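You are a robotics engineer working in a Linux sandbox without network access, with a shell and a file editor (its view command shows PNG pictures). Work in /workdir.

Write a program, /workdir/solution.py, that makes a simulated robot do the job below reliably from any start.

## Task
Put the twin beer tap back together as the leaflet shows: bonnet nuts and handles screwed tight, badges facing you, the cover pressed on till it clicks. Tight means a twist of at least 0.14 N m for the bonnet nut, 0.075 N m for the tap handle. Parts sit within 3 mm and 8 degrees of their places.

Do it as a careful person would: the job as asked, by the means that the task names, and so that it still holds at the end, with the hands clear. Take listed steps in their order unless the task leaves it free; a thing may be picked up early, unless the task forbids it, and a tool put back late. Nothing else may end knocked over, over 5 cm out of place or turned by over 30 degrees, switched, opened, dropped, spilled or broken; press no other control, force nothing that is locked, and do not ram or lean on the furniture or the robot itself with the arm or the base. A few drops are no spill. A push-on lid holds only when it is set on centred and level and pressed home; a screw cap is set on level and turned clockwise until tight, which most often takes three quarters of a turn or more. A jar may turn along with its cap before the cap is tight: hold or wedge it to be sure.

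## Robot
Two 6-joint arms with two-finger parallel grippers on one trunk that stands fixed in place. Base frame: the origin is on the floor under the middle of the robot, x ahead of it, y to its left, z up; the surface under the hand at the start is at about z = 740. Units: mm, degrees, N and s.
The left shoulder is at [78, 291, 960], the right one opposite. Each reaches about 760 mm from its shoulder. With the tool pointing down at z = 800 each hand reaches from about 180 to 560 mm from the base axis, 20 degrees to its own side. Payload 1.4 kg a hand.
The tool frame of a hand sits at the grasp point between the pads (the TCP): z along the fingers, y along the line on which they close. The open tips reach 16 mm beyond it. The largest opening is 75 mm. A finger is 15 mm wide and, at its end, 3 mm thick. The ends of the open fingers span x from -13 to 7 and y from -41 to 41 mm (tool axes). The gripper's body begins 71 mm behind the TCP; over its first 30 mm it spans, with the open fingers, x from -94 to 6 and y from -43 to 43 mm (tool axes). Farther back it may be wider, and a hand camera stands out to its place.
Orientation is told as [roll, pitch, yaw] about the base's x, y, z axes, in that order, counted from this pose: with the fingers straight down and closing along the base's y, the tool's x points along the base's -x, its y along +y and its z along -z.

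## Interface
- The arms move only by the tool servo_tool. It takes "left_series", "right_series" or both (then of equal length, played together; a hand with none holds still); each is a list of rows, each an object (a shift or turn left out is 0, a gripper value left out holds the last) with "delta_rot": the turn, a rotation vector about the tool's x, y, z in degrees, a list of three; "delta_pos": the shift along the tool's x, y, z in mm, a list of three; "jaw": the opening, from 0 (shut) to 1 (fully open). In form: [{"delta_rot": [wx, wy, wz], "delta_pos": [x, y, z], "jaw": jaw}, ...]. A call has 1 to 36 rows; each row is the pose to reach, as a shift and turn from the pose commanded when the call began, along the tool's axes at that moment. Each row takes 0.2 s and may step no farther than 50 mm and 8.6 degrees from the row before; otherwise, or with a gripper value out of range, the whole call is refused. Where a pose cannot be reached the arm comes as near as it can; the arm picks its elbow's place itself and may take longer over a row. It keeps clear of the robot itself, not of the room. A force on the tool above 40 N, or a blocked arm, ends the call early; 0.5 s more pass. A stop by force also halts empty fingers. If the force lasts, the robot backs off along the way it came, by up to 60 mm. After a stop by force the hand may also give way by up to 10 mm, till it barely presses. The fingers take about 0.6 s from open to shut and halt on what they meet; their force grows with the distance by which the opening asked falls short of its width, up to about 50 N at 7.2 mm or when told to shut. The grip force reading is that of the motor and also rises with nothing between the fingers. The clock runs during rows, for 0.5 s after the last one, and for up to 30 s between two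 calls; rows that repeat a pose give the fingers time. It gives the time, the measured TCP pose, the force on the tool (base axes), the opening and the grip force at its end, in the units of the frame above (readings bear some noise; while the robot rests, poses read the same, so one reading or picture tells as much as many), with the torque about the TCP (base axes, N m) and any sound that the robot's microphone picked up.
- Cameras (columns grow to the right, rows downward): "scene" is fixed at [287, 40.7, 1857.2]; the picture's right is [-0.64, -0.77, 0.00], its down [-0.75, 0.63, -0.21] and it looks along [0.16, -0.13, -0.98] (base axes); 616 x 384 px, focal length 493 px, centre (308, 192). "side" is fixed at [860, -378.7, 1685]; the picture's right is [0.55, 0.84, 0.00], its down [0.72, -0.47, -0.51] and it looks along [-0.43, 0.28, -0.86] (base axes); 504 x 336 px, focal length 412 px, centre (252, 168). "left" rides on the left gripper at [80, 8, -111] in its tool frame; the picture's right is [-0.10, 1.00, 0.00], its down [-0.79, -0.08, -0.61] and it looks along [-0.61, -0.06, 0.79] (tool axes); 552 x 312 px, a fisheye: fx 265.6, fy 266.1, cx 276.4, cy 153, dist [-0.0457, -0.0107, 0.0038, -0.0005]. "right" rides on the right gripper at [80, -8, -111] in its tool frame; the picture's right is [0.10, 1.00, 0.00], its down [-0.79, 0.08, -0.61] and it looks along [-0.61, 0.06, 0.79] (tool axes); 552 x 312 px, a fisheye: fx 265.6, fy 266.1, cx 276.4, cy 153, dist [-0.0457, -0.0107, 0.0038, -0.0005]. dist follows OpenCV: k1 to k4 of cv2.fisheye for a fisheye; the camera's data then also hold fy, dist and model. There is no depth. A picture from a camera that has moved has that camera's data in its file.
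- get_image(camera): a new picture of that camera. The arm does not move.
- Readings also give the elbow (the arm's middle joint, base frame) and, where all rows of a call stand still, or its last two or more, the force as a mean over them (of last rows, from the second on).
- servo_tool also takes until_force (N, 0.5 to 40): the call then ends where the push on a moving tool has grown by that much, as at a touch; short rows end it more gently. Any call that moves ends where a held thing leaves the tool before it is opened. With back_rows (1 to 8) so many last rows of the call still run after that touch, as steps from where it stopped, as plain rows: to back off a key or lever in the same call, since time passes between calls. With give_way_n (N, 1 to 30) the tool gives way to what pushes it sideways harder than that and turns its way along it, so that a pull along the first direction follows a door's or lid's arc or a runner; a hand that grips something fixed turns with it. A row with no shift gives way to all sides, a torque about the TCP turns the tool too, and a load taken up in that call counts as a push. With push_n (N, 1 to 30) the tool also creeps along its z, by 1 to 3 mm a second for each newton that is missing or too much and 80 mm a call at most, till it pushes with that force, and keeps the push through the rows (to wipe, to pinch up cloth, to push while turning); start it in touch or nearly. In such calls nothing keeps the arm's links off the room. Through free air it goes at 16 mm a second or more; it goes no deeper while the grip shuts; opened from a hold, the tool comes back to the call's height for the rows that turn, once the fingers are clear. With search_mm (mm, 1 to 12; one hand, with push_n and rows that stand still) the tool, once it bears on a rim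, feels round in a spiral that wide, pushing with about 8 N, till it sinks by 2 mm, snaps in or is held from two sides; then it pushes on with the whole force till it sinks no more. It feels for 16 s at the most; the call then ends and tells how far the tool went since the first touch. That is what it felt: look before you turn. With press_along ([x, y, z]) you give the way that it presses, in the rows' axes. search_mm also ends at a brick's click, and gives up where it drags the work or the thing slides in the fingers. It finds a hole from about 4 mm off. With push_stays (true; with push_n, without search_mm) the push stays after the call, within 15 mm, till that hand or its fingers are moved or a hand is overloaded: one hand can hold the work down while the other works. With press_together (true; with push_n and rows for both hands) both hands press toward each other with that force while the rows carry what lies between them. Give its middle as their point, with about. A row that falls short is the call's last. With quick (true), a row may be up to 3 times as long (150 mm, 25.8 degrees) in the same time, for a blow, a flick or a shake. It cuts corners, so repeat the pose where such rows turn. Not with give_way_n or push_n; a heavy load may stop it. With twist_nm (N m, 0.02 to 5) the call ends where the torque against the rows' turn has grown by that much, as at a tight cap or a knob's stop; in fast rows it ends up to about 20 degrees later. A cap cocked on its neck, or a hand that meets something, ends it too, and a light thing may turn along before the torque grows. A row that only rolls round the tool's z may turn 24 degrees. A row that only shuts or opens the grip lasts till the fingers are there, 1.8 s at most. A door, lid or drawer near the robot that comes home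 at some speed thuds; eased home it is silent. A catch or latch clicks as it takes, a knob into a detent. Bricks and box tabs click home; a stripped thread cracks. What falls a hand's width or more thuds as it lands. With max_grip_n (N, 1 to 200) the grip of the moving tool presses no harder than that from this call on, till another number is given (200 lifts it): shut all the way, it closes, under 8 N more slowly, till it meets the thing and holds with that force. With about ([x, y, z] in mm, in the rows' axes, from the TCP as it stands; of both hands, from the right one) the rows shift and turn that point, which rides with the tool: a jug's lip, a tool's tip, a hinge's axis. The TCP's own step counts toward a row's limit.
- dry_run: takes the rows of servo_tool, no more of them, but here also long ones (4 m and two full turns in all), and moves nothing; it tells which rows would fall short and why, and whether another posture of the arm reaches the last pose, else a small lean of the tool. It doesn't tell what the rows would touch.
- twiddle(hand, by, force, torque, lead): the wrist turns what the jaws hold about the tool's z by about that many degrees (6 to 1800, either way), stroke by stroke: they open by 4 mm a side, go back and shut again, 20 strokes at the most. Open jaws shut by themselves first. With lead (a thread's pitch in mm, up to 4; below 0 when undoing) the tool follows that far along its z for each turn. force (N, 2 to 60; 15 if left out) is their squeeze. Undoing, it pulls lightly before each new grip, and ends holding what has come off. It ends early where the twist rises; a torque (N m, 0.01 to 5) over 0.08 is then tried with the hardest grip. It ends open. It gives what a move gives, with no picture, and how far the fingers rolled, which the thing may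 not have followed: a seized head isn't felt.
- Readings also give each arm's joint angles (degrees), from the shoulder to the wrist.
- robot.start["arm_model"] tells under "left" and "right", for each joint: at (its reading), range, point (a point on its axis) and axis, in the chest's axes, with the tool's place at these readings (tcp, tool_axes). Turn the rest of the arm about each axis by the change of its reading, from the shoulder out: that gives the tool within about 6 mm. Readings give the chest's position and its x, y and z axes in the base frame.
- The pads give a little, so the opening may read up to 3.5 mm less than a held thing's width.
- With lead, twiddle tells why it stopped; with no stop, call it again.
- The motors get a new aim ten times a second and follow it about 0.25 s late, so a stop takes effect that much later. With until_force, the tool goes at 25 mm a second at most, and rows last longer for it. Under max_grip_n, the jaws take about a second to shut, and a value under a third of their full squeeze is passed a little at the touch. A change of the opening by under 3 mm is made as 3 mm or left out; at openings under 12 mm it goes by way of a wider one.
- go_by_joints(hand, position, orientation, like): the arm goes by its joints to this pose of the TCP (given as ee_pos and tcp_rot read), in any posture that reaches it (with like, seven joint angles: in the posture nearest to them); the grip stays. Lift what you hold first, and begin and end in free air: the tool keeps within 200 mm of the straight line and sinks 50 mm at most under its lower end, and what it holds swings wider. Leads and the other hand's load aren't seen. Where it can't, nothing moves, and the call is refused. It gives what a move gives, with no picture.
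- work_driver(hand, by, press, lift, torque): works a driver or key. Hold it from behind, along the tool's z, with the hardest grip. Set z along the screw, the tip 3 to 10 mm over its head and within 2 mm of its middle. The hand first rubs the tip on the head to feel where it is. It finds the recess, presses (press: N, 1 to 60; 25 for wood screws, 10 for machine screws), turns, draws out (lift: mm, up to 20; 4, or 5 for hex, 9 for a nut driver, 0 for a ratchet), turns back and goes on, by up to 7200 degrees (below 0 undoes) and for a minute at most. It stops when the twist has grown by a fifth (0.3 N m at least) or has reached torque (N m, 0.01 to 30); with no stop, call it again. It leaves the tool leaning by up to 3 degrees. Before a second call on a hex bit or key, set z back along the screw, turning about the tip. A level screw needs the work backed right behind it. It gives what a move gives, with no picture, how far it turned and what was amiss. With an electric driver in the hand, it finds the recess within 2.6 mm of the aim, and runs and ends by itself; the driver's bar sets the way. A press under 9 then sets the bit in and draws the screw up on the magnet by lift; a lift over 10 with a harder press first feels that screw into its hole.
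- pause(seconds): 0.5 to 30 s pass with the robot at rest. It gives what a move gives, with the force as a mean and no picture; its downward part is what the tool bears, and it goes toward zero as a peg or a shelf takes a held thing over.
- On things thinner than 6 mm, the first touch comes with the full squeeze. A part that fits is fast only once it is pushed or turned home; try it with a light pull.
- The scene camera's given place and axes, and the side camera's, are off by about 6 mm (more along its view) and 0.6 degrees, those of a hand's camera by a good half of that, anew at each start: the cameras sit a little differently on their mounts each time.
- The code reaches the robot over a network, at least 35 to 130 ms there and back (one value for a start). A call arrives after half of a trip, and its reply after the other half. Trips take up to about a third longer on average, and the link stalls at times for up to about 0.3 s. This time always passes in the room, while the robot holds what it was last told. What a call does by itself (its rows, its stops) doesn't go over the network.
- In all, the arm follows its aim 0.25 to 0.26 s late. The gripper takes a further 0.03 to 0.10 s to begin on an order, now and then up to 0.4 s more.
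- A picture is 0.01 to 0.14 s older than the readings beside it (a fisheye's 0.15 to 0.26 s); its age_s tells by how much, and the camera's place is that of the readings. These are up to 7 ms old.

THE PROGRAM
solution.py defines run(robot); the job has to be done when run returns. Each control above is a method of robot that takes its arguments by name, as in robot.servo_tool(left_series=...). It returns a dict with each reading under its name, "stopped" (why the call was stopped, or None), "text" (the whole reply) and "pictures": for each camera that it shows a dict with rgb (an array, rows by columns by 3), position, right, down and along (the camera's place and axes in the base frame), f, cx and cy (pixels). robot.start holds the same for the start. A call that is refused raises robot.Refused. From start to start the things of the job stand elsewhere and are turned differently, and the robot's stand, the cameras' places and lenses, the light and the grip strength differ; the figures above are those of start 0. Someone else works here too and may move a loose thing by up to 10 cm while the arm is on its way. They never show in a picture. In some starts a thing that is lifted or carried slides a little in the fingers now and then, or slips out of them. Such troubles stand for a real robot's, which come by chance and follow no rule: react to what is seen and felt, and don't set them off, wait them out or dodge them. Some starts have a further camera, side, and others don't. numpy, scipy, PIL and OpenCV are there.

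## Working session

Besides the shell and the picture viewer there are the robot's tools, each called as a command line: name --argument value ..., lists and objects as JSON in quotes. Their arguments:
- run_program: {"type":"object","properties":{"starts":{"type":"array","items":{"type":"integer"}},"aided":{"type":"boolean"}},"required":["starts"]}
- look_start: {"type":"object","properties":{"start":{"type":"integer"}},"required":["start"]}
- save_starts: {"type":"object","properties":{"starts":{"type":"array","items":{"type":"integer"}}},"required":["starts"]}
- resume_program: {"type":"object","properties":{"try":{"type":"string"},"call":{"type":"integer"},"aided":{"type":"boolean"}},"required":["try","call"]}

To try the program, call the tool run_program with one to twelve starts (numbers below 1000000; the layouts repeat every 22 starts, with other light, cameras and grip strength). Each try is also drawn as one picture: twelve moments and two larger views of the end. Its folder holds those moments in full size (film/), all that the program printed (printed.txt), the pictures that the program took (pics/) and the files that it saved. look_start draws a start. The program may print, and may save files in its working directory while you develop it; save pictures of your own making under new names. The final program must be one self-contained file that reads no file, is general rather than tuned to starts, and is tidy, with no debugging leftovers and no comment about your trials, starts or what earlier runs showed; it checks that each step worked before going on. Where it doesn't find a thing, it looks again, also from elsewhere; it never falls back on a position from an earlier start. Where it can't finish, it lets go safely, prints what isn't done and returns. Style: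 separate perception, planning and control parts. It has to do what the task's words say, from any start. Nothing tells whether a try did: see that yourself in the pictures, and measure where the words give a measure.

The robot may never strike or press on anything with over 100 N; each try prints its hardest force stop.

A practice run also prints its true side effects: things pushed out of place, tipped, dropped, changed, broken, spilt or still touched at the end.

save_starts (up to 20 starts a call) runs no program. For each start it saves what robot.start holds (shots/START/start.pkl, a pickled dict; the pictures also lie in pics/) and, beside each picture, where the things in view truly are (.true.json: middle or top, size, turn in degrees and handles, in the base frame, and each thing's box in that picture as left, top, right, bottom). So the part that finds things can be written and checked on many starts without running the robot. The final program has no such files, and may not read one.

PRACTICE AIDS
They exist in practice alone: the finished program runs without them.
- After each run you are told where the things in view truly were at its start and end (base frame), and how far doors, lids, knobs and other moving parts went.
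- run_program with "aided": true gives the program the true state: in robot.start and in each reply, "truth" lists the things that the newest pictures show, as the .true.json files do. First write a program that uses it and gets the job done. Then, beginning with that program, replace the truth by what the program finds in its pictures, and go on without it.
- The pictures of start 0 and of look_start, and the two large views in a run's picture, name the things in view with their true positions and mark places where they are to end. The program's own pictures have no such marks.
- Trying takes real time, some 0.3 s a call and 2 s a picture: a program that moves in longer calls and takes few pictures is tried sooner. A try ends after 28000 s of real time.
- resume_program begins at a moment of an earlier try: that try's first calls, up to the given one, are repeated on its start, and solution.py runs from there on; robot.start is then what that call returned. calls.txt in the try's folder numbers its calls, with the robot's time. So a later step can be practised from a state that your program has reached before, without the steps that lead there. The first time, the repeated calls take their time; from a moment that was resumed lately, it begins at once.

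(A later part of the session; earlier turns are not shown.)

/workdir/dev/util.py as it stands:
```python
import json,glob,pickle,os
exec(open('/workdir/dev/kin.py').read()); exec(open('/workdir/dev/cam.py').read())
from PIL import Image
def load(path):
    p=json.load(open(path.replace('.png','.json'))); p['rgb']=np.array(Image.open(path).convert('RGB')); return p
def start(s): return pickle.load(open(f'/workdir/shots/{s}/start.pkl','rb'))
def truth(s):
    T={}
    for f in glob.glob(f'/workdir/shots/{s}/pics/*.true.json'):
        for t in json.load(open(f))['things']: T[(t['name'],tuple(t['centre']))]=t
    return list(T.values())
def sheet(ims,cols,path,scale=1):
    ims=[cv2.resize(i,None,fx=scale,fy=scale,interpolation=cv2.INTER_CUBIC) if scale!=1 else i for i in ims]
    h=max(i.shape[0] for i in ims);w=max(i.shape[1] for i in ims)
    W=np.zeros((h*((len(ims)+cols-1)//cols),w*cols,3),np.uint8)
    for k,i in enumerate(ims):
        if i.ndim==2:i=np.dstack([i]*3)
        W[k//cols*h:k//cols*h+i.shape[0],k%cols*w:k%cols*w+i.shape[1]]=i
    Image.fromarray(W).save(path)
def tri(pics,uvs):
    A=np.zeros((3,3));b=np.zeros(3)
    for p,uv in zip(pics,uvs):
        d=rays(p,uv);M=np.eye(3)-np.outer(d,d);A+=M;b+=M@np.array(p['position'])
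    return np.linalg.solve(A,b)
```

```bash
cd /workdir; cat src/s_fasten.py src/t_job.py src/z_run.py dev/dbg.py; cat dev/sum.sh dev/log.sh dev/step.sh
```

```text
# ----------------------------------------------------------------------------
# Control: pressing and screwing
# ----------------------------------------------------------------------------

class Fastening:
    """A hand that comes from above to a part which already sits on the tap."""

    def __init__(self, cell, kind, side):
        self.cell, self.survey, self.kind, self.side = cell, cell.survey, kind, side
        self.arm = self.R = self.pinch = self.grip_height = self.sweep = None

    @property
    def seat(self):
        return self.survey.pose("tap") @ seat_of(self.kind, self.side)

    def tool(self, height, turn=0.0):
        """The tool's pose at a part that is this high over its seat."""
        return Pose(self.seat((0, 0, self.grip_height + height)), rz(turn) @ self.R) @ Pose(-self.pinch)

    def look(self):
        picture = self.cell.picture(self.arm.side)
        fits = self.survey.improve(picture, self.survey.known + ["part"], self.cell.clutter())
        snap(picture, self.survey, fits, self.kind)  # DBG
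        rep(self)  # DBG
        return fits.get("part", 0.0)

    def come(self, grip_height, pinch, opening, sweeps):
        """Chooses the hand, its pose and the width of its strokes, and brings it to just above the part."""
        cell, survey = self.cell, self.survey
        self.grip_height, self.pinch = grip_height, pinch
        room, place = Room(survey.solids() + cell.clutter()), self.seat((0, 0, grip_height))
        options = [(cost + 0.4 * rank, tool, arm, sweep) for rank, sweep in enumerate(sweeps) for arm in cell.usable
                   for cost, tool in [Reach(survey, arm.side, room).from_above(place, pinch, opening, sweep)]]
        cost, tool, self.arm, self.sweep = min(options, key=first)
        dbg("from above", cost, self.arm.side, self.sweep, tool and angle(tool.axis, -UP))  # DBG
        if cost == np.inf:
            raise Hopeless("no hand can come to the %s from above" % self.kind.name)
        self.R = tool.R
        cell.park(cell.other(self.arm))
        room = Room(room.solids.list + self.kind.shape.at(survey.pose("part")), cell.other(self.arm).body())
        self.arm.travel(self.arm.joints_for(self.tool(45, self.sweep / 2)), room, opening)
        for height in (40, 15):
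            self.arm.move(self.tool(height, self.sweep / 2))
            fit = self.look()
        if fit < 0.4:
            raise Astray("the %s is not on its place" % self.kind.name)

    def press(self):
        """Presses on the part with shut fingertips till it clicks."""
        self.come(self.kind.height, np.array([1.0, 0.0, FINGER_TIP]), 0, [0])
        arm = self.arm
        for spot in (np.zeros(3), *(9 * circle(3))):
            arm.move(self.tool(7).shifted(spot), within=1.2)
            arm.glide(self.tool(0).shifted(spot), step=2)
            top, clicked = self.seat((0, 0, self.grip_height)) + spot, False
            for force in (4, 8, 12, 16, 20, 24, 28, 32):
                aim = arm.aim_for(self.tool(0).shifted(spot), -force * UP, top)
                stopped = arm.send([arm.aim.toward(aim, share) for share in (0.4, 0.8, 1.0)])
                clicked = arm.heard("snap") or arm.heard("click")
                if clicked or stopped:
                    break
            arm.glide(self.tool(0).shifted(spot), step=6)
            arm.glide(self.tool(20).shifted(spot))
            self.survey.strained(arm.side, 1)
            if clicked:
                return
        raise Trouble("the %s did not click" % self.kind.name)

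    def arc(self, start, end, height, sink=0.0):
        shares = np.linspace(0, 1, math.ceil(abs(end - start) / 7) + 1)
        return [self.arm.aim_for(self.tool(height - sink * share, start + share * (end - start))) for share in shares]

    @property
    def turn(self):
        """How far the tool stands turned from the middle of its stroke."""
        return turn_of(self.arm.pose.R @ self.R.T)[2]

    def screw(self):
        """Turns the part clockwise, stroke by stroke, till it resists with well over the twist that is asked."""
        grip_height, width, force = (21, 33.0, 30) if self.kind is NUT else (70, 22.5, 24)
        opening = width + 12
        self.come(grip_height, DEEP_PINCH, opening, (120, 90, 60, 36))
        arm, half = self.arm, self.sweep / 2
        turned, running, tight = 0.0, [], False
        arm.move(self.tool(THREAD_LENGTH, half), within=1.5)
        while not tight and turned < 2200:
            height = max(0.0, THREAD_LENGTH - THREAD_PITCH * turned / 360)
            arm.grip(0, force)
            if abs(arm.width - width) > 3:
                break
            stopped = arm.send(self.arc(half, -half, height, 1.5), twist_nm=0.2)
            turned += half - self.turn
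            usual = np.median(running) if len(running) > 2 else 0.08
            running.append(arm.torque[2])
            dbg("STROKE", turned, arm.torque[2], arm.width, bool(stopped))  # DBG
            if stopped or arm.torque[2] > usual + 0.12:
                tight = self.resists(height, opening, force, usual + 0.15)
            self.go_back(half, height, opening)
            if len(running) % 3 == 0:
                self.survey.loosen("part", [0.3, 0.3, 1.5, 1, 1, 1])
                self.look()
        arm.glide(self.tool(45, half))
        if not tight:
            raise Trouble("the %s did not come tight" % self.kind.name)
        return turned

    def go_back(self, end, height, opening):
        start = self.turn
        self.arm.grip(opening)
        self.arm.send(self.arc(start, end, height))

    def resists(self, height, opening, force, torque):
        """Takes a new grip and turns in short steps; tells whether the part held against this torque."""
        arm, half = self.arm, self.sweep / 2
        self.go_back(half, height, opening)
        arm.grip(0, force)
        felt = []
        for start in np.arange(half, max(-half, half - 54), -9.0):
            arm.send(self.arc(start, start - 9, height))
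            felt.append(arm.torque[2])
            if len(felt) > 2 and min(felt[-2:]) > torque:
                break
        dbg("RESISTS", np.array(felt), torque)  # DBG
        if max(felt) > torque and self.kind is HANDLE:
            arm.send(self.arc(self.turn, self.turn + LEVER_PLAY, height))
        return max(felt) > torque


# ----------------------------------------------------------------------------
# The job
# ----------------------------------------------------------------------------

STEPS = [(COVER, "left")] + [(kind, side) for kind in (SEAT_RING, LEVER, FRICTION_RING, NUT, HANDLE, BADGE) for side in SIDES]


class Job:
    """Works through the leaflet's steps."""

    TOO_HIGH = {COVER: 4.0, SEAT_RING: 3.0, LEVER: 3.0, FRICTION_RING: 5.0, NUT: 8.0, HANDLE: 9.0, BADGE: 3.0}

    def __init__(self, cell):
        self.cell, self.survey = cell, cell.survey
        self.steps, self.carry, self.lost_at, self.askew = list(STEPS), None, None, None

    def move_part(self, kind, side, may_rest, fussy):
        """Moves a part on to its seat, or else to a better spot on the table; tells whether it is on its seat."""
        cell, wanted = self.cell, sum(other is kind for other, _ in self.steps)
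        part, pictures = (self.askew, []) if self.askew else cell.find(kind, side, wanted, self.lost_at)
        self.lost_at = self.askew = None
        room = Room(self.survey.solids() + cell.clutter(part))
        route = Routes(self.survey, [arm.side for arm in cell.usable], room, part, side).best(may_rest)
        dbg("Route", route.purpose, route.cost, route.pick and (route.pick.side, round(angle(route.pick.tool.axis, -UP)), round(angle(route.place.tool.axis, -UP))), self.survey.pose("tap").inv(part.middle).round(), round(part.tilt))  # DBG
        if route.cost == np.inf:
            cell.awkward.append(part.middle)
            raise Trouble("no hand can take the %s from where it lies" % kind.name)
        self.carry = carry = Carry(cell, part, route, fussy)
        if route.purpose == "drag":
            cell.parts.append(Part(kind, carry.drag(pictures), 0.7))
            return False
        carry.take(pictures)
        carry.bring()
        if route.purpose == "fit":
            try:
                carry.insert(side)
            except Trouble:
                if carry.holding:
                    raise
            carry.release()
            return True
        carry.set_down()
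        carry.release()
        cell.parts.append(Part(kind, carry.pose))
        return False

    def askew_on_seat(self, fussy):
        kind, carry = self.carry.kind, self.carry
        most_tilt = 15 if kind is LEVER else 4.5 if kind is BADGE and fussy else 9
        return carry.height > self.TOO_HIGH[kind] or angle(carry.pose.axis, UP) > most_tilt

    def check_seat(self, kind, side, fussy):
        """Makes sure that the part which was just let go sits on its seat, or on the start of its thread."""
        cell, survey, carry = self.cell, self.survey, self.carry
        if kind in (FRICTION_RING, NUT, HANDLE):
            survey.loosen(side + " lever", [3, 0.5])
        fit = carry.look()
        if fit < 0.55 or kind is BADGE or self.askew_on_seat(fussy):
            cell.parts.append(Part(kind, carry.pose))
            pictures = cell.close_views(cell.parts[-1])
            cell.parts.pop()
            proper = carry.station(THREAD_LENGTH if kind in (NUT, HANDLE) else 0.0)
            fit = survey.refind([(proper, [0.6, 0.6, 1.5, 3, 3, 3]), (carry.pose, [2, 2, 3, 6, 6, 6])], pictures, cell.clutter())
            snap(pictures[-1], survey, {"part": fit}, kind), rep(carry)  # DBG
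        if fit < 0.42:
            raise Astray("the %s is not on its place" % kind.name)
        if self.askew_on_seat(fussy):
            self.askew = Part(kind, carry.pose, guided=True)
            cell.parts.append(self.askew)
            raise Astray("the %s sits askew" % kind.name)

    def let_go(self):
        """After a mishap: sets down what is still held, frees the hands, and notes where to look for the part."""
        carry, cell = self.carry, self.cell
        if carry:
            self.lost_at = carry.lay_down() if carry.holding else carry.pose.p
            if carry.part in cell.parts and carry.kind in LOOSE_KINDS:
                cell.parts.remove(carry.part)
        self.carry = None
        self.survey.hand_over(None)
        for arm in cell.arms.values():
            arm.back_off()

    def fit(self, kind, side):
        """Does one step of the leaflet, trying again after mishaps."""
        rests, seated = 0, False
        for tries_left in range(9, -1, -1):
            try:
                if not seated:
                    if not self.move_part(kind, side, rests < 1, tries_left > 5):
                        rests += 1
                        continue
                    self.check_seat(kind, side, tries_left > 7)
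                    seated, self.carry = True, None
                if kind is COVER:
                    Fastening(self.cell, kind, side).press()
                elif kind in (NUT, HANDLE):
                    Fastening(self.cell, kind, side).screw()
                self.survey.mount(kind, side)
                return
            except Trouble as trouble:
                dbg("TROUBLE", kind.name, side, trouble)  # DBG
                self.let_go()
                if seated and isinstance(trouble, Astray):
                    seated, self.lost_at = False, self.survey.pose("part").p
                if isinstance(trouble, Hopeless) or not tries_left:
                    raise
        raise Trouble("the %s could not be brought to its place" % kind.name)

    def work(self):
        while self.steps:
            dbg("STEP", self.steps[0][0].name, self.steps[0][1])  # DBG
            self.fit(*self.steps[0])
            del self.steps[0]
            checkpoint(self, len(self.steps))  # DBG


def run(robot):
    robot = Counted(robot)  # DBG
    cell = Cell(robot)
    job = Job(cell)
    try:
        cell.look_round()
        checkpoint(job, len(job.steps))  # DBG
        job.work()
    except (Trouble, robot.Refused) as trouble:
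        print("Stopped: %s." % trouble)
        print("Not done: %s." % ", ".join(kind.name if kind is COVER else "%s %s" % (side, kind.name) for kind, side in job.steps))
    for arm in cell.arms.values():
        try:
            cell.park(arm)
        except (Trouble, robot.Refused) as trouble:
            print("The %s hand could not be parked: %s." % (arm.side, trouble))


# ---- development only ----
import pickle, time, os
_LOG = []
def dbg(*a):
    if not _LOG: _LOG.append(open('log.txt', 'a'))
    print(*[np.round(v, 2).tolist() if isinstance(v, np.ndarray) else round(v, 2) if isinstance(v, float) else v for v in a], file=_LOG[0], flush=True)
TRACE = []
def words(reply):
    return ' / '.join(l for l in reply['text'].split('\n') if l.strip() and not l.startswith(('left_', 'right_', 'time', 'chest', 'left joints allow', 'right joints allow')))
def trace(arm, aims, opening, options):
    TRACE.append((arm.side, aims[-1].p, aims[-1].R, arm.joints, arm.reply[arm.side + '_joint angles'], arm.force, arm.torque, len(aims)))
    dbg('  send', arm.side[0], len(aims), 'to', arm.pose.p.round(1), 'err', (arm.reading.p - aims[-1].p).round(1), turn_of(arm.reading.R @ aims[-1].R.T).round(1), 'F', arm.force, 'T', arm.torque, 'w', arm.width, arm.reply[arm.side + '_finger_force'], options or '', words(arm.reply))
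def pack(p):
    return dict(name=p.name, png=cv2.imencode('.png', p.rgb)[1], data=p.data, camera=(p.camera.p, p.camera.R), joints=p.joints, free=np.packbits(p.free > .5), tool=p.tool and (p.tool.p, p.tool.R), width=getattr(p, 'width', None))
def unpack(d):
    p = Picture(d['name'], dict(d['data'], rgb=cv2.imdecode(d['png'], 1))); p.camera = Pose(*d['camera']); p.joints = d['joints']
    p.free = np.unpackbits(d['free'])[:p.free.size].reshape(p.free.shape).astype(np.float32); p.tool = d['tool'] and Pose(*d['tool']); p.width = d['width']; return p
def pack_survey(S):
    return dict(x=S.x.copy(), covariance=S.covariance.copy(), mounts={s: (m.p, m.R) for s, m in S.mounts.items()}, known=list(S.known), furniture=S.furniture, leaflet=S.leaflet, bare=S.bare, joints=dict(S.joints))
def unpack_survey(d, S=None):
    S = S or Survey(); n = len(d['x']); S.x[:n] = d['x']; S.covariance[:n, :n] = d['covariance']; S.mounts = {s: Pose(*m) for s, m in d['mounts'].items()}
    S.known, S.furniture = list(d['known']), d['furniture']; S.joints.update(d['joints']); S.leaflet = d.get('leaflet'); S.bare = d.get('bare', np.array(grid(np.arange(270., 560, 15), np.arange(-560., 560, 15), TABLE))); return S
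SNAP = [0]; LAST = [{}]
def snap(picture, S, fits, kind):
    seen = picture.camera.inv @ S.pose('part'); pickle.dump(dict(no=SNAP[0] + 1, kind=kind.name, held=S.holder, seen=(seen.p, seen.R), pic=pack(picture), size=S.state('part size')[0]), open('snaps.pkl', 'ab'))
    k = 3; uv = picture.pixels(S.pose('part')((0, 0, 10))); x0, y0 = int(uv[0]) - 55, int(uv[1]) - 60
    M = np.array([[k, 0, -x0 * k + 1], [0, k, -y0 * k + 1]], float)
    im = cv2.warpAffine((255 * (picture.rgb / 255) ** .75).astype(np.uint8), M, (330, 360), flags=cv2.INTER_CUBIC)
    for n, c in [('tap', (0, 255, 255)), ('part', (255, 0, 255))] + [(n, (255, 255, 0)) for n in S.known if 'lever' in n]:
        pts = S.pose(n)(S.shapes[n].edges(S.pose(n), picture.camera.p)[0])
        for a in picture.pixels(pts) @ M[:, :2].T + M[:, 2]:
            if abs(a).max() < 1e4: cv2.circle(im, tuple(np.round(a).astype(int)), 1 if n == 'part' else 0, c, -1)
    im = np.ascontiguousarray(im[::-1, ::-1]); SNAP[0] += 1
    cv2.putText(im, '%d %s' % (SNAP[0], {n[:1]: round(v, 2) for n, v in fits.items()}), (3, 13), 0, .4, (255, 255, 0), 1, cv2.LINE_AA)
    cv2.imwrite('s_%03d.png' % SNAP[0], im[..., ::-1]); LAST[0] = fits
class Counted:
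    def __init__(s, robot, n=0): s._r, s.n, s.start, s.Refused = robot, n, robot.start, robot.Refused
    def __getattr__(s, name):
        def call(**k):
            s.n += 1; r = getattr(s._r, name)(**k)
            if r.get('truth'): s.truth = r['truth']
            return r
        return call
def all_kinds(): return {k.name: k for k in LOOSE_KINDS + (LEVER, BADGE)}
def checkpoint(J, name):
    C = J.cell; S = C.survey
    d = dict(n=C.robot.n, survey=pack_survey(S), parts=[(p.kind.name, p.pose.p, p.pose.R, p.match) for p in C.parts], usable=[a.side for a in C.usable], fixed=C.fixed_cameras,
             steps=[(k.name, s) for k, s in J.steps], arms={s: (a.aim.p, a.aim.R, a.lag) for s, a in C.arms.items()})
    pickle.dump(d, open('cp_%s.pkl' % name, 'wb')); dbg('CHECKPOINT', name, 'call', d['n'], 'real %.0f cpu %.0f rss %d' % (time.time() - T0, time.process_time(), __import__('resource').getrusage(0).ru_maxrss / 1024))
T0 = time.time()
def restore(robot, path):
    d = pickle.load(open('/workdir/runs/' + path, 'rb')); C = Cell(Counted(robot, d['n'])); S = C.survey; K = all_kinds(); J = Job(C)
    C.parts = [Part(K[n], Pose(p, R), m, K[n] not in LOOSE_KINDS) for n, p, R, m in d['parts']]; C.usable = [C.arms[s] for s in d['usable']]; C.fixed_cameras = d['fixed']
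    J.steps = [(K[n], s) for n, s in d['steps']]
    for step in STEPS:
        if step not in J.steps: S.mount(*step)
    unpack_survey(d['survey'], S)
    for s, (p, R, lag) in d['arms'].items(): C.arms[s].aim, C.arms[s].lag = Pose(p, R), lag
    return J
TRUE_NAMES = {'cover': 'manifold cover', 'handle': 'tap handle'}
def true_of(C, kind, near):
    T = [t for t in getattr(C.robot, 'truth', []) if TRUE_NAMES.get(kind.name, kind.name) in t['name']]
    return min(T, key=lambda t: norm(np.array(t['centre']) - near), default={'centre': None})
def rep(K):
    C = K.cell; S = C.survey; P = S.pose('part'); mid = P((0, 0, K.kind.height / 2)); t = true_of(C, K.kind, mid); off = S.pose('tap').R.T @ (P.p - K.seat.p)
    dbg('T', SNAP[0], K.kind.name[:6], 'H' if S.holder else '-', 'fit %.2f' % LAST[0].get('part', 0), 'off', off.round(1), 'tilt', round(angle(P.axis, UP)), 'F', K.arm.force.round(0).astype(int),
        *(('true', round(t['foot_top_z'][0] - K.seat.p[2], 1), 't%d' % t['tilt'], 'e-t', (mid - t['centre']).round(0).astype(int)) if t['centre'] else ()),
        *[('lev', S.state(n).round(0).astype(int).tolist(), true_of(C, LEVER, S.pose(n).p).get('tilt')) for n in S.known if 'lever' in n and norm(S.pose(n).p - K.seat.p) < 70])
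#!/bin/bash
# sum.sh run : the steps that were not plain
for d in /workdir/runs/$1_start*; do echo "== $(basename $d) $(grep CHECKPOINT $d/log.txt | tail -1 | cut -c11-70)"; grep -E "^(STEP|TROUBLE|Route|SLID|TRY edge|refind)|left the tool" $d/log.txt | sed -E 's/.*left the tool.*/DROP/; s/^TROUBLE.* (left|right) (the|no|there|a) /!\2 /; s/^TRY edge.*/e/; s/^Route //; s/^SLID/S/; s/[(),\x27]//g; s/\.0\b//g' | cut -c1-75 | awk '/^STEP/{printf "\n%s: ", substr($0,6); next}{printf "%s | ", $0}' | grep -E "!|rest|drag|inf|DROP|e \| e \| e" | cut -c1-${2:-600}; done
#!/bin/bash
# log.sh [run prefix] [regex]: log without improve/send lines
f=$(ls -d /workdir/runs/$1 2>/dev/null || ls -d /workdir/runs/$1* | tail -1); grep -E "${2:-^[A-Z]|^from above|^gripped|^inspect}" $f/log.txt | sed -E "s/, /,/g; s/0000[0-9]+//g; s/np.float64//g" | cut -c1-${3:-170}
#!/bin/bash
# step.sh run 'handle left' [regex]
awk -v s="STEP $2" 'index($0,"STEP")==1{on=index($0,s)==1} on' $(ls -d /workdir/runs/$1 2>/dev/null || ls -d /workdir/runs/$1* | tail -1)/log.txt | grep -E "${3:-^[A-Z]|^direct|^to table|^from above|^gripped|^inspect}" | grep -v ^CHECK | sed -E "s/^(T [0-9]+) [a-z ]{5,6} /\1 /; s/, /,/g; s/\('lev',/(/; s/0000[0-9]+//g" | cut -c1-${4:-150}
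```

```bash
cd /workdir; dev/sum.sh 055 700; echo; for s in 1 12; do echo "=== $s"; grep -E "^(measure|inspect|stock|STEP|TROUBLE)" runs/055_start$s/log.txt | sed -E 's/np.float64//g; s/, /,/g' | cut -c1-330 | head -14; done
```

```text
== 055_start1  13 call 44 real 56 cpu 15 rss 441
cover left: !no cover could be found | 
== 055_start12  13 call 40 real 52 cpu 14 rss 416
cover left: !no cover could be found | 
== 055_start16  13 call 42 real 51 cpu 15 rss 427
cover left: fit 1.84 right 40 40 [-315 140 7] 0 | !the right hand met something | fit 1.83 right 40 40 [-315 140 7] 1 | !the right hand met something | fit 1.84 right 40 40 [-315 140 7] 0 | !the right hand met something | fit 1.84 right 39 40 [-315 140 7] 1 | !the right hand met something | fit 1.84 right 40 40 [-315 140 7] 1 | !the right hand met something | fit 1.84 right 40 40 [-315 140 7] 0 | !the right hand met something | fit 1.77 right 30 30 [-314 140 7] 1 | !the right hand met something | fit 1.83 right 40 40 [-315 140 7] 1 | !the right hand met something | fit 1.85 right 39 40 [-315 140 7] 1 | !the right hand met something | fit 1.83 right 40 40 [-315 140 7] 0 | !the right hand met 
== 055_start18  0 call 1043 real 1199 cpu 213 rss 426
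cover left: fit 0.91 right 20 20 [-239 38 7] 0 | e | e | e | S | e | e | e | 
seat ring left: fit 0.7 right 20 20 [-168 272 6] 1 | e | e | e | e | e | e | e | e | 
friction ring left: rest 4.12 left 20 20 [-43 170 10] 90 | fit 2.11 left 11 80 [-263 130 10] 91 | e | 
friction ring right: fit inf None [38 -57 10] 0 | !no hand can take the friction ring from where it lies | drag 4.71 right 17 17 [36 -63 16] 90 | fit inf None [38 -57 10] 0 | !no hand can take the friction ring from where it lies | drag 4.75 right 29 29 [36 -63 16] 90 | fit inf None [38 -57 10] 0 | !no hand can take the friction ring from where it lies | drag 6.94 right 27 27 [38 -57 10] 0 | rest 6.96 right 40 40 [40 -87 10] 0 | !the friction ring is no longer where it was | drag 1.88 right 39 39 [41 -100 12] 29 | drag 3.31 right 6 6 [46 -87 8] 21 | !the right hand cannot reach that far | fit 5.5 right 32 60 [50 -112 10] 91 | S | S | e | refind [0.45 0.34] | 
bonnet nut right: fit 0.75 right 10 10 [-140 -211 28] 1 | DROP | !the bonnet nut slipped out of the fingers | fit 0.75 right 10 10 [-140 -211 28] 0 | 
handle right: rest 1.94 right 10 0 [-52 -122 10] 87 | !there is no free way for the right hand | fit 1.51 right 38 50 [-270 -430 10] 88 | e | e | 
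== 055_start5  11 call 145 real 160 cpu 32 rss 418
cover left: fit 1.76 right 40 40 [-109 -22 7] 0 | !the cover is no longer where it was | fit 0.96 right 30 30 [-152 28 7] 0 | e | e | 
seat ring left: fit 0.77 right 10 10 [-187 -69 6] 1 | e | e | e | e | 
seat ring right: rest 2.04 right 35 35 [-8 -132 6] 1 | !the fingers missed the seat ring | !no seat ring could be found | 
== 055_start7  5 call 433 real 491 cpu 85 rss 418
seat ring left: fit 0.65 right 10 10 [-280 292 6] 1 | e | e | e | e | 
seat ring right: fit 0.56 right 11 10 [-257 -362 6] 1 | !the seat ring is no longer where it was | fit 0.55 right 10 10 [-234 -455 6] 1 | e | 
friction ring left: drag 9.67 left 59 59 [134 167 4] 1 | fit 5.41 left 40 40 [67 204 4] 0 | e | e | 
friction ring right: fit 1.01 right 21 20 [36 -198 4] 1 | e | e | e | e | 
bonnet nut right: fit 1.51 right 41 40 [101 -374 18] 1 | !the right hand met something | !no bonnet nut could be found | 

=== 1
stock [('ball',512,275,788,1.0),('badg',511,200,783,1.0),('ball',451,-271,788,1.0),('badg',460,-197,783,1.0),('bonn',317,60,757,0.91),('seat',392,-430,748,0.93),('hand',386,7,750,0.83),('hand',591,-308,750,0.82),('fric',484,-337,750,0.75),('cove',246,0,753,0.7),('bonn',410,-183,767,0.68),('cove',579,-305,758,0.59),('bonn',567,-2
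STEP cover left
measure cover [(1,97,0.39,0.44),(1,117,0.38,0.44)]
inspect cover [243.65,-2.54,746.91] 0.72 0.42
measure cover [(64,15,0.66,0.51),(1,-41,0.42,0.33)]
inspect cover [582.84,-303.6,754.2] 64.22 0.55
stock [('ball',512,275,788,1.0),('badg',511,200,783,1.0),('ball',451,-271,788,1.0),('badg',460,-197,783,1.0),('bonn',317,60,757,0.91),('seat',392,-430,748,0.93),('hand',386,7,750,0.83),('hand',591,-308,750,0.82),('fric',484,-337,750,0.75),('cove',246,0,753,0.0),('bonn',410,-183,767,0.68),('cove',579,-305,758,0.0),('bonn',567,-29
stock [('ball',512,275,788,1.0),('badg',511,200,783,1.0),('ball',451,-271,788,1.0),('badg',460,-197,783,1.0),('bonn',317,60,757,0.91),('seat',392,-430,748,0.93),('hand',386,7,750,0.83),('hand',591,-308,750,0.82),('fric',484,-337,750,0.75),('cove',246,0,753,0.0),('bonn',410,-183,767,0.68),('cove',579,-305,758,0.0),('bonn',567,-29
stock [('ball',512,275,788,1.0),('badg',511,200,783,1.0),('ball',451,-271,788,1.0),('badg',460,-197,783,1.0),('bonn',317,60,757,0.91),('seat',392,-430,748,0.93),('hand',386,7,750,0.83),('hand',591,-308,750,0.82),('fric',484,-337,750,0.75),('bonn',410,-183,767,0.68),('bonn',567,-292,756,0.57),('fric',574,48,755,0.7),('hand',553,-
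measure cover [(0,-126,0.35,0.48),(1,135,0.35,0.47)]
inspect cover [243.47,-1.91,746.93] 0.35 0.41
measure cover [(65,15,0.66,0.53),(2,10,0.4,0.33)]
inspect cover [583.42,-303.34,753.62] 64.55 0.56
TROUBLE cover left no cover could be found
=== 12
stock [('ball',485,136,788,1.0),('badg',497,62,783,1.0),('ball',518,-405,788,1.0),('badg',513,-330,783,1.0),('hand',612,-474,750,0.91),('bonn',641,-357,757,0.94),('hand',417,313,750,0.87),('bonn',597,158,757,0.9),('seat',680,58,748,0.89),('seat',419,-548,748,0.88),('fric',406,-61,744,0.84),('fric',390,-259,744,0.84),('bonn',898,
STEP cover left
measure cover [(57,-87,0.58,0.39),(0,124,0.4,0.25)]
inspect cover [621.74,-467.34,761.19] 57.01 0.4
measure cover [(60,-80,0.4,0.46),(1,-61,0.2,0.25)]
inspect cover [589.9,-470.63,761.16] 59.88 0.34
measure cover [(0,-169,0.24,0.38),(69,86,0.57,0.44)]
inspect cover [383.09,311.45,754.65] 69.04 0.48
measure cover [(1,-2,0.39,0.34),(12,37,0.45,0.34)]
inspect cover [431.03,320.17,746.99] 0.94 0.37
stock [('ball',485,136,788,1.0),('badg',497,62,783,1.0),('ball',518,-405,788,1.0),('badg',513,-330,783,1.0),('hand',612,-474,750,0.91),('bonn',641,-357,757,0.94),('hand',417,313,750,0.87),('bonn',597,158,757,0.9),('seat',680,58,748,0.89),('seat',419,-548,748,0.88),('fric',406,-61,744,0.84),('fric',390,-259,744,0.84),('bonn',898,
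stock [('ball',485,136,788,1.0),('badg',497,62,783,1.0),('ball',518,-405,788,1.0),('badg',513,-330,783,1.0),('hand',612,-474,750,0.91),('bonn',641,-357,757,0.94),('hand',417,313,750,0.87),('bonn',597,158,757,0.9),('seat',680,58,748,0.89),('seat',419,-548,748,0.88),('fric',406,-61,744,0.84),('fric',390,-259,744,0.84),('bonn',898,
stock [('ball',485,136,788,1.0),('badg',497,62,783,1.0),('ball',518,-405,788,1.0),('badg',513,-330,783,1.0),('hand',612,-474,750,0.91),('bonn',641,-357,757,0.94),('hand',417,313,750,0.87),('bonn',597,158,757,0.9),('seat',680,58,748,0.89),('seat',419,-548,748,0.88),('fric',406,-61,744,0.84),('fric',390,-259,744,0.84),('bonn',898,
measure cover [(0,78,0.37,0.37),(13,3,0.43,0.33)]
```

```bash
cd /workdir; cat dev/pics.py | head -30; ls runs/055_start1 | head -30; ls runs/055_start1/pics | sed -n 15,30p; cat dev/lib.py
```

```text
from lib import *
# pics.py run snapnumbers : the whole pictures of snaps, with the believed part marked
S={d['no']:d for d in snaps(sys.argv[1])};K=all_kinds();ims=[]
for n in map(int,sys.argv[2].split(',')):
    d=S[n];p=unpack(d['pic']);P=p.camera@Pose(*d['seen']);e=P(K[d['kind']].shape.edges(P,p.camera.p)[0])
    ims.append(label(zoom(p,p.pixels(e),k=1,gamma=.75)[::-1,::-1].copy(),n))
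sheet(ims,min(2,len(ims)),'/workdir/v/a.png')
calls.txt
cp_13.pkl
film
film.png
log.txt
pics
printed.txt
solution.py
006_right.json
006_right.png
008_left.json
008_left.png
010_left.json
010_left.png
013_left.json
013_left.png
015_left.json
015_left.png
017_left.json
017_left.png
020_left.json
020_left.png
022_left.json
022_left.png
import os
os.environ['OMP_NUM_THREADS']='1';os.environ['OPENBLAS_NUM_THREADS']='1'
import json,glob,pickle,time,sys
from PIL import Image
VERB=[1]
def dbg(*a):
    if VERB[0]:print(*a)
for _f in sorted(glob.glob('/workdir/src/[a-y]_*.py')): exec(compile(open(_f).read(),_f,'exec'))
np.set_printoptions(suppress=True,linewidth=200,precision=2)
_u=open('/workdir/dev/util.py').read();exec(_u[_u.index('def load'):_u.index('def tri')])
def zoom(pic,uv=None,box=None,k=3,col=(255,0,255),gamma=1):
    im=pic.rgb if gamma==1 else (255*(pic.rgb/255)**gamma).astype(np.uint8)
    x0,y0,x1,y1=[int(v) for v in box] if box is not None else (0,0,im.shape[1],im.shape[0])
    M=np.array([[k,0,-x0*k+(k-1)/2],[0,k,-y0*k+(k-1)/2]],float)
    im=cv2.warpAffine(im,M,(int((x1-x0)*k),int((y1-y0)*k)),flags=cv2.INTER_CUBIC)
    if uv is not None:
        for U,c in (uv if isinstance(uv,list) else [(uv,col)]):
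            for a in U@M[:,:2].T+M[:,2]:
                if abs(a).max()<1e4: cv2.circle(im,tuple(np.round(a).astype(int)),1 if k>=3 else 0,c,-1)
    return im
def label(im,t): cv2.putText(im,str(t),(3,13),0,.45,(255,255,0),1,cv2.LINE_AA);return im

def reading(o,s):
    r=o[s+'_tcp_rot'];return Pose(o[s+'_ee_pos'],rz(r[2])@ry(r[1])@rx(r[0])@TOOL_DOWN)
def runpics(folder,s):
    d=start(s);gm={k:reading(d,k).inv@Picture(k,d['pictures'][k]).given for k in SIDES};out=[]
    for f in sorted(glob.glob(folder+'/pics/*.png')):
        n=f[:-4].split('_')[-1];p=Picture(n,load(f));p.no=int(os.path.basename(f).split('_')[0])
        if n in SIDES: p.joints=inverse(p.given@gm[n].inv,n)
        out.append(p)
    return out,gm
def blank(p,w=75):
    for s in (1,-1): p.cover(p.tool([c for l in FINGER_LEVELS for c in finger_corners(l,w,s)]),3)
    p.cover(p.tool(grid(np.linspace(-94, 8, 5), np.linspace(-60, 60, 9), -62)), 3)
exec(open('/workdir/dev/dbg.py').read().replace('def dbg(','def dbg_('))
def data(pat): return pickle.load(open(sorted(glob.glob('/workdir/runs/%s/d.pkl'%pat))[-1],'rb'))
SETS={13:'020',14:'020',15:'021',0:'021',1:'021',6:'021',18:'021',4:'021'}
def dataset(s):
    D=data('%s_start%d'%(SETS[s],s));S=unpack_survey(D['survey'])
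    B=[t for t in D['truth'] if t['name']=='parts board'];a=[];b=[]
    for t in B:
        n=min(('left board','right board'),key=lambda n:norm(S.pose(n).p[:2]-t['centre'][:2]));a.append(S.pose(n).p);b.append(np.r_[t['centre'][:2],TABLE])
    a,b=np.array(a),np.array(b);dy=heading(a[1]-a[0])-heading(b[1]-b[0]) if len(a)>1 else 0
    G=Pose(a.mean(0),rz(dy))@Pose(-b.mean(0))
    for t in D['truth']+[t for t,_,_ in D['parts']]:t['c']=G(t['centre'])
    return D,S
NAMES={'manifold cover':COVER,'seat ring':SEAT_RING,'friction ring':FRICTION_RING,'bonnet nut':NUT,'tap handle':HANDLE}
def racks(S):return [h for s in SIDES for k in(LEVER,BADGE) for h in Part(k,S.pose(s+' board')@racked(k,s)).hulls()]
def leaf(S,s):
    import ast
    l=[l for l in open(glob.glob('/workdir/runs/%s_start%d/log.txt'%(SETS[s],s))[0]) if l.startswith('leaflet')][-1]
    S.leaflet=on_table(*ast.literal_eval(l[8:l.index(']')+1]))(LEAFLET)
def snaps(run):
    out=[]
    with open((glob.glob('/workdir/runs/%s/snaps.pkl'%run) or sorted(glob.glob('/workdir/runs/%s*/snaps.pkl'%run)))[-1],'rb') as f:
        while True:
            try: out.append(pickle.load(f))
            except EOFError: return out
class _R:
    def __init__(s,n): s.start=start(n); s.Refused=Exception
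def job_at(path):
    import re
    return restore(_R(int(re.search(r'start(\d+)',path).group(1))%22),path)
```

```bash
cd /workdir; ls runs/055_start1/pics | grep png | tr '\n' ' '; ls runs/055_start12/pics | grep png | tr '\n' ' '; cat > /tmp/a.py <<'E'
from lib import *
import glob
f=sorted(glob.glob('/workdir/runs/055_start1/pics/*.png'))
g=sorted(glob.glob('/workdir/runs/055_start12/pics/*.png'))
ims=[np.array(Image.open(x).convert('RGB')) for x in [f[18],f[19]]]
ims+=[np.array(Image.open(x).convert('RGB').resize((552,312))) for x in [g[0],g[1]]]
print(f[18:20],g[:2])
sheet(ims,2,'/workdir/v/a.png')
E
rm -f v/a.png; dev/py /tmp/a.py
```

```text
000_left.png 000_right.png 000_scene.png 000_side.png 003_scene.png 004_side.png 005_left.png 006_right.png 008_left.png 010_left.png 013_left.png 015_left.png 017_left.png 020_left.png 022_left.png 024_left.png 027_left.png 030_right.png 033_right.png 035_right.png 037_right.png 040_right.png 042_right.png 044_right.png 047_right.png 049_right.png 054_left.png 056_left.png 060_right.png 063_right.png 067_left.png 069_left.png 073_right.png 075_right.png 078_right.png 080_right.png 082_scene.png 083_side.png 085_left.png 088_left.png 090_left.png 092_left.png 096_right.png 098_right.png 101_right.png 103_right.png 105_scene.png 106_side.png 108_left.png 111_left.png 113_left.png 116_left.png 119_right.png 122_right.png 124_right.png 126_right.png 130_left.png 132_left.png 134_left.png 137_left.png 140_right.png 142_right.png 145_right.png 147_right.png 149_scene.png 150_side.png 152_right.png 155_right.png 157_right.png 159_right.png 000_left.png 000_right.png 000_scene.png 000_side.png 003_scene.png 004_side.png 005_left.png 006_right.png 008_left.png 010_left.png 013_left.png 015_left.png 018_left.png 020_left.png 023_left.png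 027_right.png 029_right.png 031_right.png 034_right.png 036_right.png 038_right.png 041_right.png 043_right.png 046_right.png 050_right.png 052_right.png 055_right.png 057_right.png 061_left.png 063_left.png 066_left.png 068_left.png 071_left.png 073_left.png 077_right.png 079_right.png 082_right.png 084_right.png 086_scene.png 087_side.png 089_left.png 092_left.png 095_right.png 098_right.png 100_right.png 103_right.png 105_right.png 107_right.png 110_scene.png 111_side.png 113_left.png 116_left.png 119_right.png 121_right.png 124_right.png 126_right.png 128_right.png 131_right.png 134_left.png 136_left.png 140_right.png 142_right.png 144_right.png 147_right.png 149_right.png 151_right.png 153_scene.png 154_side.png 156_left.png 158_left.png 162_right.png 164_right.png 168_left.png 170_left.png ['/workdir/runs/055_start1/pics/033_right.png', '/workdir/runs/055_start1/pics/035_right.png'] ['/workdir/runs/055_start12/pics/000_left.png', '/workdir/runs/055_start12/pics/000_right.png']
```

View /workdir/v/a.png

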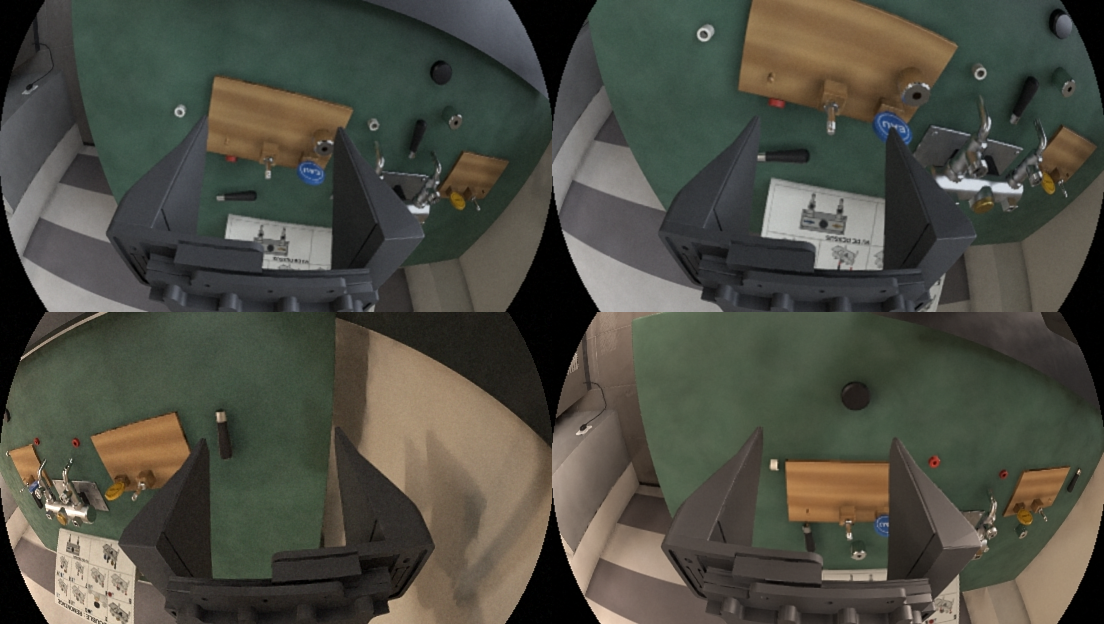

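```bash
cd /workdir; cat > /tmp/a.py <<'E'
from lib import *
ims=[np.array(Image.open('/workdir/runs/055_start1/pics/%s.png'%x).convert('RGB')) for x in ['047_right','049_right']]
sheet(ims,2,'/workdir/v/a.png')
E
rm -f v/a.png; dev/py /tmp/a.py; grep -E "^(improve|measure|inspect|leaflet|wall|tap|left board|right board|mount|align)" runs/055_start1/log.txt | sed -E 's/np.float64//g; s/, /,/g' | cut -c1-200 | head -70 | tail -52; git -C /workdir log --oneline 2>/dev/null | head -3
```

```text
improve left doubt 1.9 ['tap'] [[214.0,361.0]]
mount right [82.38,-5.42,-114.03] 0.76
align ['right','right','right','right'] [[239.0,335.0],[350.0,499.0],[373.0,516.0],[386.0,537.0]] 0.71
improve right doubt 1.9 ['tap'] [[217.0,336.0]]
improve right doubt 2.2 ['tap'] [[312.0,499.0]]
improve right doubt 2.3 ['tap'] [[343.0,515.0]]
improve right doubt 2.4 ['tap'] [[345.0,536.0]]
improve right doubt 2.5 ['tap'] [[297.0,498.0]]
improve right doubt 2.1 ['tap'] [[395.0,583.0]]
improve right doubt 1.7 ['tap'] [[223.0,368.0]]
left board [470.57,273.93,-0.7] 0.54
right board [409.76,-268.15,-6.35] 0.62
leaflet [689.69,-128.86,-7.02] 0.96 [687.25,-131.41,-5.61] 0.84
wall 1 [630.0]
wall -1 [650.0]
improve scene doubt 1.8 ['tap','left board','right board'] [[188.0,281.0],[56.0,78.0],[32.0,57.0]]
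improve side doubt 0.4 ['tap','left board','right board'] [[201.0,300.0],[51.0,75.0],[37.0,61.0]]
improve left doubt 1.5 ['tap','left board','right board'] [[90.0,158.0],[35.0,82.0],[28.0,59.0]]
improve right doubt 1.3 ['tap','left board','right board'] [[65.0,100.0],[32.0,57.0],[49.0,96.0]]
improve left doubt 1.3 ['tap','left board','right board'] [[197.0,331.0],[66.0,134.0],[22.0,52.0]]
improve left doubt 1.8 ['tap','left board','right board'] [[313.0,495.0],[5.0,8.0],[54.0,96.0]]
improve left doubt 2.0 ['tap','left board','right board'] [[314.0,503.0],[40.0,75.0],[48.0,107.0]]
improve left doubt 2.1 ['tap','left board','right board'] [[342.0,551.0],[0.0,0.0],[22.0,33.0]]
improve left doubt 2.2 ['tap','left board','right board'] [[304.0,514.0],[19.0,30.0],[39.0,80.0]]
improve left doubt 1.8 ['tap','left board','right board'] [[157.0,586.0],[0.0,2.0],[21.0,109.0]]
improve left doubt 1.7 ['tap','left board','right board'] [[214.0,360.0],[107.0,156.0],[21.0,40.0]]
improve right doubt 1.2 ['tap','left board','right board'] [[218.0,336.0],[26.0,44.0],[70.0,122.0]]
improve right doubt 1.8 ['tap','left board','right board'] [[313.0,500.0],[49.0,73.0],[0.0,0.0]]
improve right doubt 1.9 ['tap','left board','right board'] [[343.0,516.0],[22.0,47.0],[0.0,0.0]]
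improve right doubt 2.1 ['tap','left board','right board'] [[345.0,537.0],[69.0,106.0],[34.0,76.0]]
improve right doubt 2.2 ['tap','left board','right board'] [[297.0,499.0],[37.0,66.0],[0.0,0.0]]
improve right doubt 1.7 ['tap','left board','right board'] [[396.0,584.0],[51.0,76.0],[0.0,0.0]]
improve right doubt 1.7 ['tap','left board','right board'] [[221.0,369.0],[22.0,37.0],[92.0,144.0]]
improve left doubt 2.4 ['tap','left board','right board'] [[159.0,280.0],[0.0,0.0],[20.0,41.0]]
improve left doubt 1.6 ['tap','left board','right board'] [[53.0,77.0],[28.0,34.0],[47.0,68.0]]
measure cover [(1,97,0.39,0.44),(1,117,0.38,0.44)]
inspect cover [243.65,-2.54,746.91] 0.72 0.42
improve right doubt 2.4 ['tap','left board','right board'] [[22.0,31.0],[0.0,0.0],[5.0,6.0]]
improve right doubt 1.3 ['tap','left board','right board'] [[231.0,356.0],[10.0,16.0],[37.0,68.0]]
measure cover [(64,15,0.66,0.51),(1,-41,0.42,0.33)]
inspect cover [582.84,-303.6,754.2] 64.22 0.55
improve left doubt 1.8 ['tap','left board','right board'] [[26.0,36.0],[61.0,91.0],[10.0,17.0]]
improve left doubt 1.2 ['tap','left board','right board'] [[223.0,351.0],[54.0,95.0],[15.0,34.0]]
improve right doubt 1.9 ['tap','left board','right board'] [[105.0,167.0],[17.0,28.0],[68.0,104.0]]
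improve right doubt 1.4 ['tap','left board','right board'] [[243.0,392.0],[24.0,36.0],[6.0,7.0]]
improve right doubt 1.7 ['tap','left board','right board'] [[248.0,388.0],[15.0,27.0],[84.0,110.0]]
improve right doubt 1.1 ['tap','left board','right board'] [[18.0,25.0],[10.0,14.0],[75.0,135.0]]
improve scene doubt 0.2 ['tap','left board','right board'] [[188.0,281.0],[55.0,75.0],[28.0,50.0]]
improve side doubt 0.2 ['tap','left board','right board'] [[198.0,297.0],[49.0,69.0],[36.0,56.0]]
improve left doubt 1.7 ['tap','left board','right board'] [[209.0,342.0],[61.0,107.0],[9.0,23.0]]
improve left doubt 1.7 ['tap','left board'] [[209.0,342.0],[61.0,108.0]]
improve left doubt 1.5 ['tap','left board','right board'] [[23.0,32.0],[47.0,78.0],[0.0,0.0]]
```

View /workdir/v/a.png

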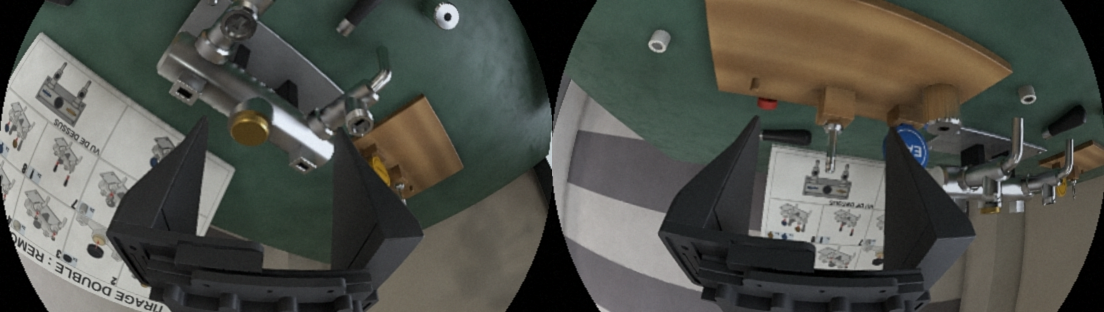

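```bash
cd /workdir; cat > /tmp/a.py <<'E'
from lib import *
ims=[np.array(Image.open('/workdir/runs/055_start1/pics/%s.png'%x).convert('RGB')) for x in ['054_left','056_left']]
sheet(ims,2,'/workdir/v/a.png')
E
rm -f v/a.png; dev/py /tmp/a.py; grep -E "^(measure|inspect)" runs/052_start1/log.txt | head -3; diff <(grep -E "^COVER =|^COLOURS" -A4 runs/052_start1/solution.py) <(grep -E "^COVER =|^COLOURS" -A4 solution.py)
```

```text
measure cover [(1, 98, 0.39, 0.44), (1, 109, 0.39, 0.44)]
inspect cover [245.12, -0.55, 746.91] 0.84 0.41
measure cover [(64, 14, 0.67, 0.52), (2, 0, 0.42, 0.33)]
```

View /workdir/v/a.png

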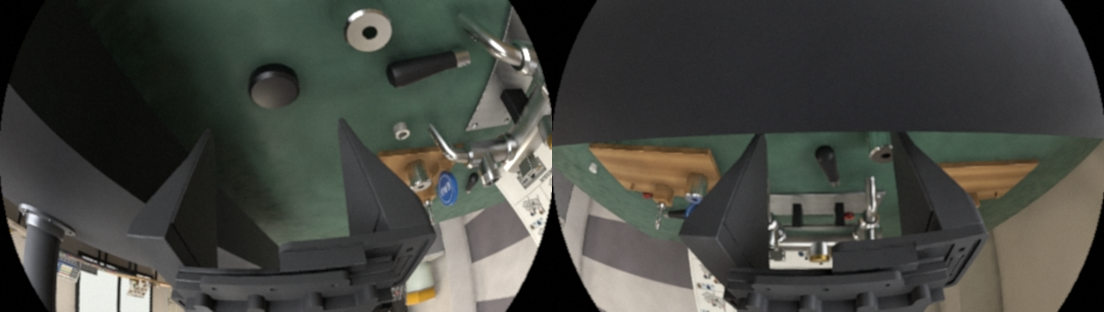

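```bash
cd /workdir; grep -E "^stock" runs/055_start12/log.txt | head -1 | sed -E 's/np.float64//g; s/, /,/g' | cut -c1-900; grep -E "^(leaflet|wall|tap|left board|right board|mount)" runs/055_start12/log.txt | cut -c1-150; echo; awk '/^Route/{n++} n==1' runs/055_start16/log.txt | sed -E 's/np.float64//g; s/, /,/g' | cut -c1-260 | head -20
```

```text
stock [('ball',485,136,788,1.0),('badg',497,62,783,1.0),('ball',518,-405,788,1.0),('badg',513,-330,783,1.0),('hand',612,-474,750,0.91),('bonn',641,-357,757,0.94),('hand',417,313,750,0.87),('bonn',597,158,757,0.9),('seat',680,58,748,0.89),('seat',419,-548,748,0.88),('fric',406,-61,744,0.84),('fric',390,-259,744,0.84),('bonn',898,18,764,0.68),('seat',365,316,749,0.68),('bonn',404,307,756,0.54),('hand',575,-201,755,0.59),('bonn',618,-463,756,0.51),('hand',609,-156,755,0.54),('seat',583,-483,750,0.5),('bonn',312,-770,761,0.56),('cove',620,-468,758,0.47),('hand',278,-404,750,0.5),('cove',592,-471,758,0.46),('bonn',344,-769,761,0.53),('cove',376,306,754,0.44),('cove',418,315,756,0.43),('bonn',278,-767,761,0.48),('cove',284,-430,747,0.38),('seat',522,-264,754,0.44),('seat',524,-191,754,0.42),('seat',522,-80,754,0.39),('seat',567,-267,754,0.38),('cove',409,-540,756,0.26),('seat',522,-202,754,0.3
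tap [585.15, -160.95, -1.96] 0.96
left board [458.62, 132.22, 10.41] 0.68
right board [488.73, -407.19, 3.8] 0.61
leaflet [764.78, -224.27, 3.25] 0.85 [762.8, -222.64, 1.94] 0.78
wall 1 [650.0]
wall -1 [660.0]
mount left [81.49, 11.36, -114.9] 0.77
mount right [81.03, -8.06, -113.71] 0.76
left board [445.02, 127.47, 9.38] 0.72
right board [479.54, -408.31, 4.02] 0.72
leaflet [757.24, -223.16, 3.35] 0.87 [753.96, -225.47, 2.41] 0.84
wall 1 [640.0]
wall -1 [650.0]

Route fit 1.84 ('right',40,40) [-315.0,140.0,7.0] 0
improve left doubt 5.0 ['part'] [[132.0,164.0]]
improve left doubt 3.3 ['part'] [[149.0,209.0]]
  send l 9 to [241.4,282.2,1005.7] err [-0.3,-1.4,-4.3] [0.3,0.1,0.4] F [0.5,0.3,-2.3] T [0.04,-0.02,0.02] w 75.0 0.0  
  send r 18 to [224.8,68.8,804.0] err [3.2,-2.2,-0.8] [-0.5,-0.0,-0.5] F [-1.6,-1.0,1.7] T [-0.1,0.0,-0.03] w 58.0 0.0  
  send r 2 to [219.5,70.1,802.5] err [1.5,-2.1,-2.8] [-0.5,-0.1,-0.1] F [-1.4,-1.0,-0.8] T [-0.06,-0.02,-0.05] w 58.0 0.1  
improve right doubt 3.8 ['tap','left board','right board','part'] [[0.0,0.0],[26.0,32.0],[0.0,0.0],[146.0,184.0]]
T 1 cover - fit 0.80 off [-315.3,140.2,-95.8] tilt 0 F [-1,-1,-1] true -96.0 t0 e-t [0,-4,0]
  send r 4 to [218.6,71.7,780.5] err [-0.1,-1.1,1.1] [-0.4,-0.3,-0.1] F [1.0,1.2,2.1] T [-0.04,-0.01,0.02] w 58.0 0.1  
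  send r 2 to [219.6,71.1,779.7] err [-0.3,-1.1,1.8] [-0.4,-0.4,-0.1] F [0.5,0.3,1.8] T [-0.04,-0.03,0.0] w 58.0 0.0  
improve right doubt 2.5 ['tap','left board','right board','part'] [[0.0,0.0],[24.0,30.0],[0.0,0.0],[139.0,176.0]]
T 2 cover - fit 0.79 off [-315.4,140.3,-95.8] tilt 0 F [0,0,2] true -96.0 t0 e-t [0,-4,0]
  send r 3 to [219.9,70.7,774.7] err [-0.5,-1.4,11.5] [-0.3,-0.5,-0.1] F [-1.3,-0.6,2.1] T [-0.03,-0.02,-0.04] w 58.0 0.0  right hand out of reach,approached as far as the arm can: row 2 (row 2: the arm would meet the robot's body; short by 9.0 mm and 0.0 degr
  send r 2 to [219.8,70.7,774.6] err [0.3,-1.4,0.6] [-0.4,-0.3,-0.1] F [-0.9,-0.6,3.0] T [-0.01,-0.01,0.0] w 58.0 0.0  
TROUBLE cover left the right hand met something
  send r 4 to [219.6,71.8,797.0] err [0.1,-0.4,-1.8] [-0.2,-0.5,-0.0] F [0.9,1.5,-2.5] T [0.01,-0.03,-0.01] w 58.0 0.1  
  send r 18 to [241.8,-294.8,1011.2] err [2.2,0.9,0.4] [0.1,0.1,0.4] F [0.2,0.6,-1.2] T [-0.04,-0.07,0.01] w 58.0 0.1  
  send l 14 to [212.4,118.2,907.4] err [-0.2,1.5,-0.7] [-0.2,0.2,0.4] F [0.0,0.3,1.2] T [0.01,0.02,0.0] w 75.0 0.0  
  send l 10 to [184.4,98.4,907.9] err [1.0,-0.1,-0.0] [-0.0,0.2,-0.5] F [-0.5,0.1,-1.5] T [-0.04,0.03,-0.02] w 75.0 0.1  
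  send l 7 to [244.1,286.3,1008.9] err [2.2,2.8,-1.1] [0.1,0.1,0.4] F [-0.4,0.4,-2.1] T [0.03,-0.02,0.02] w 75.0 0.1  
```

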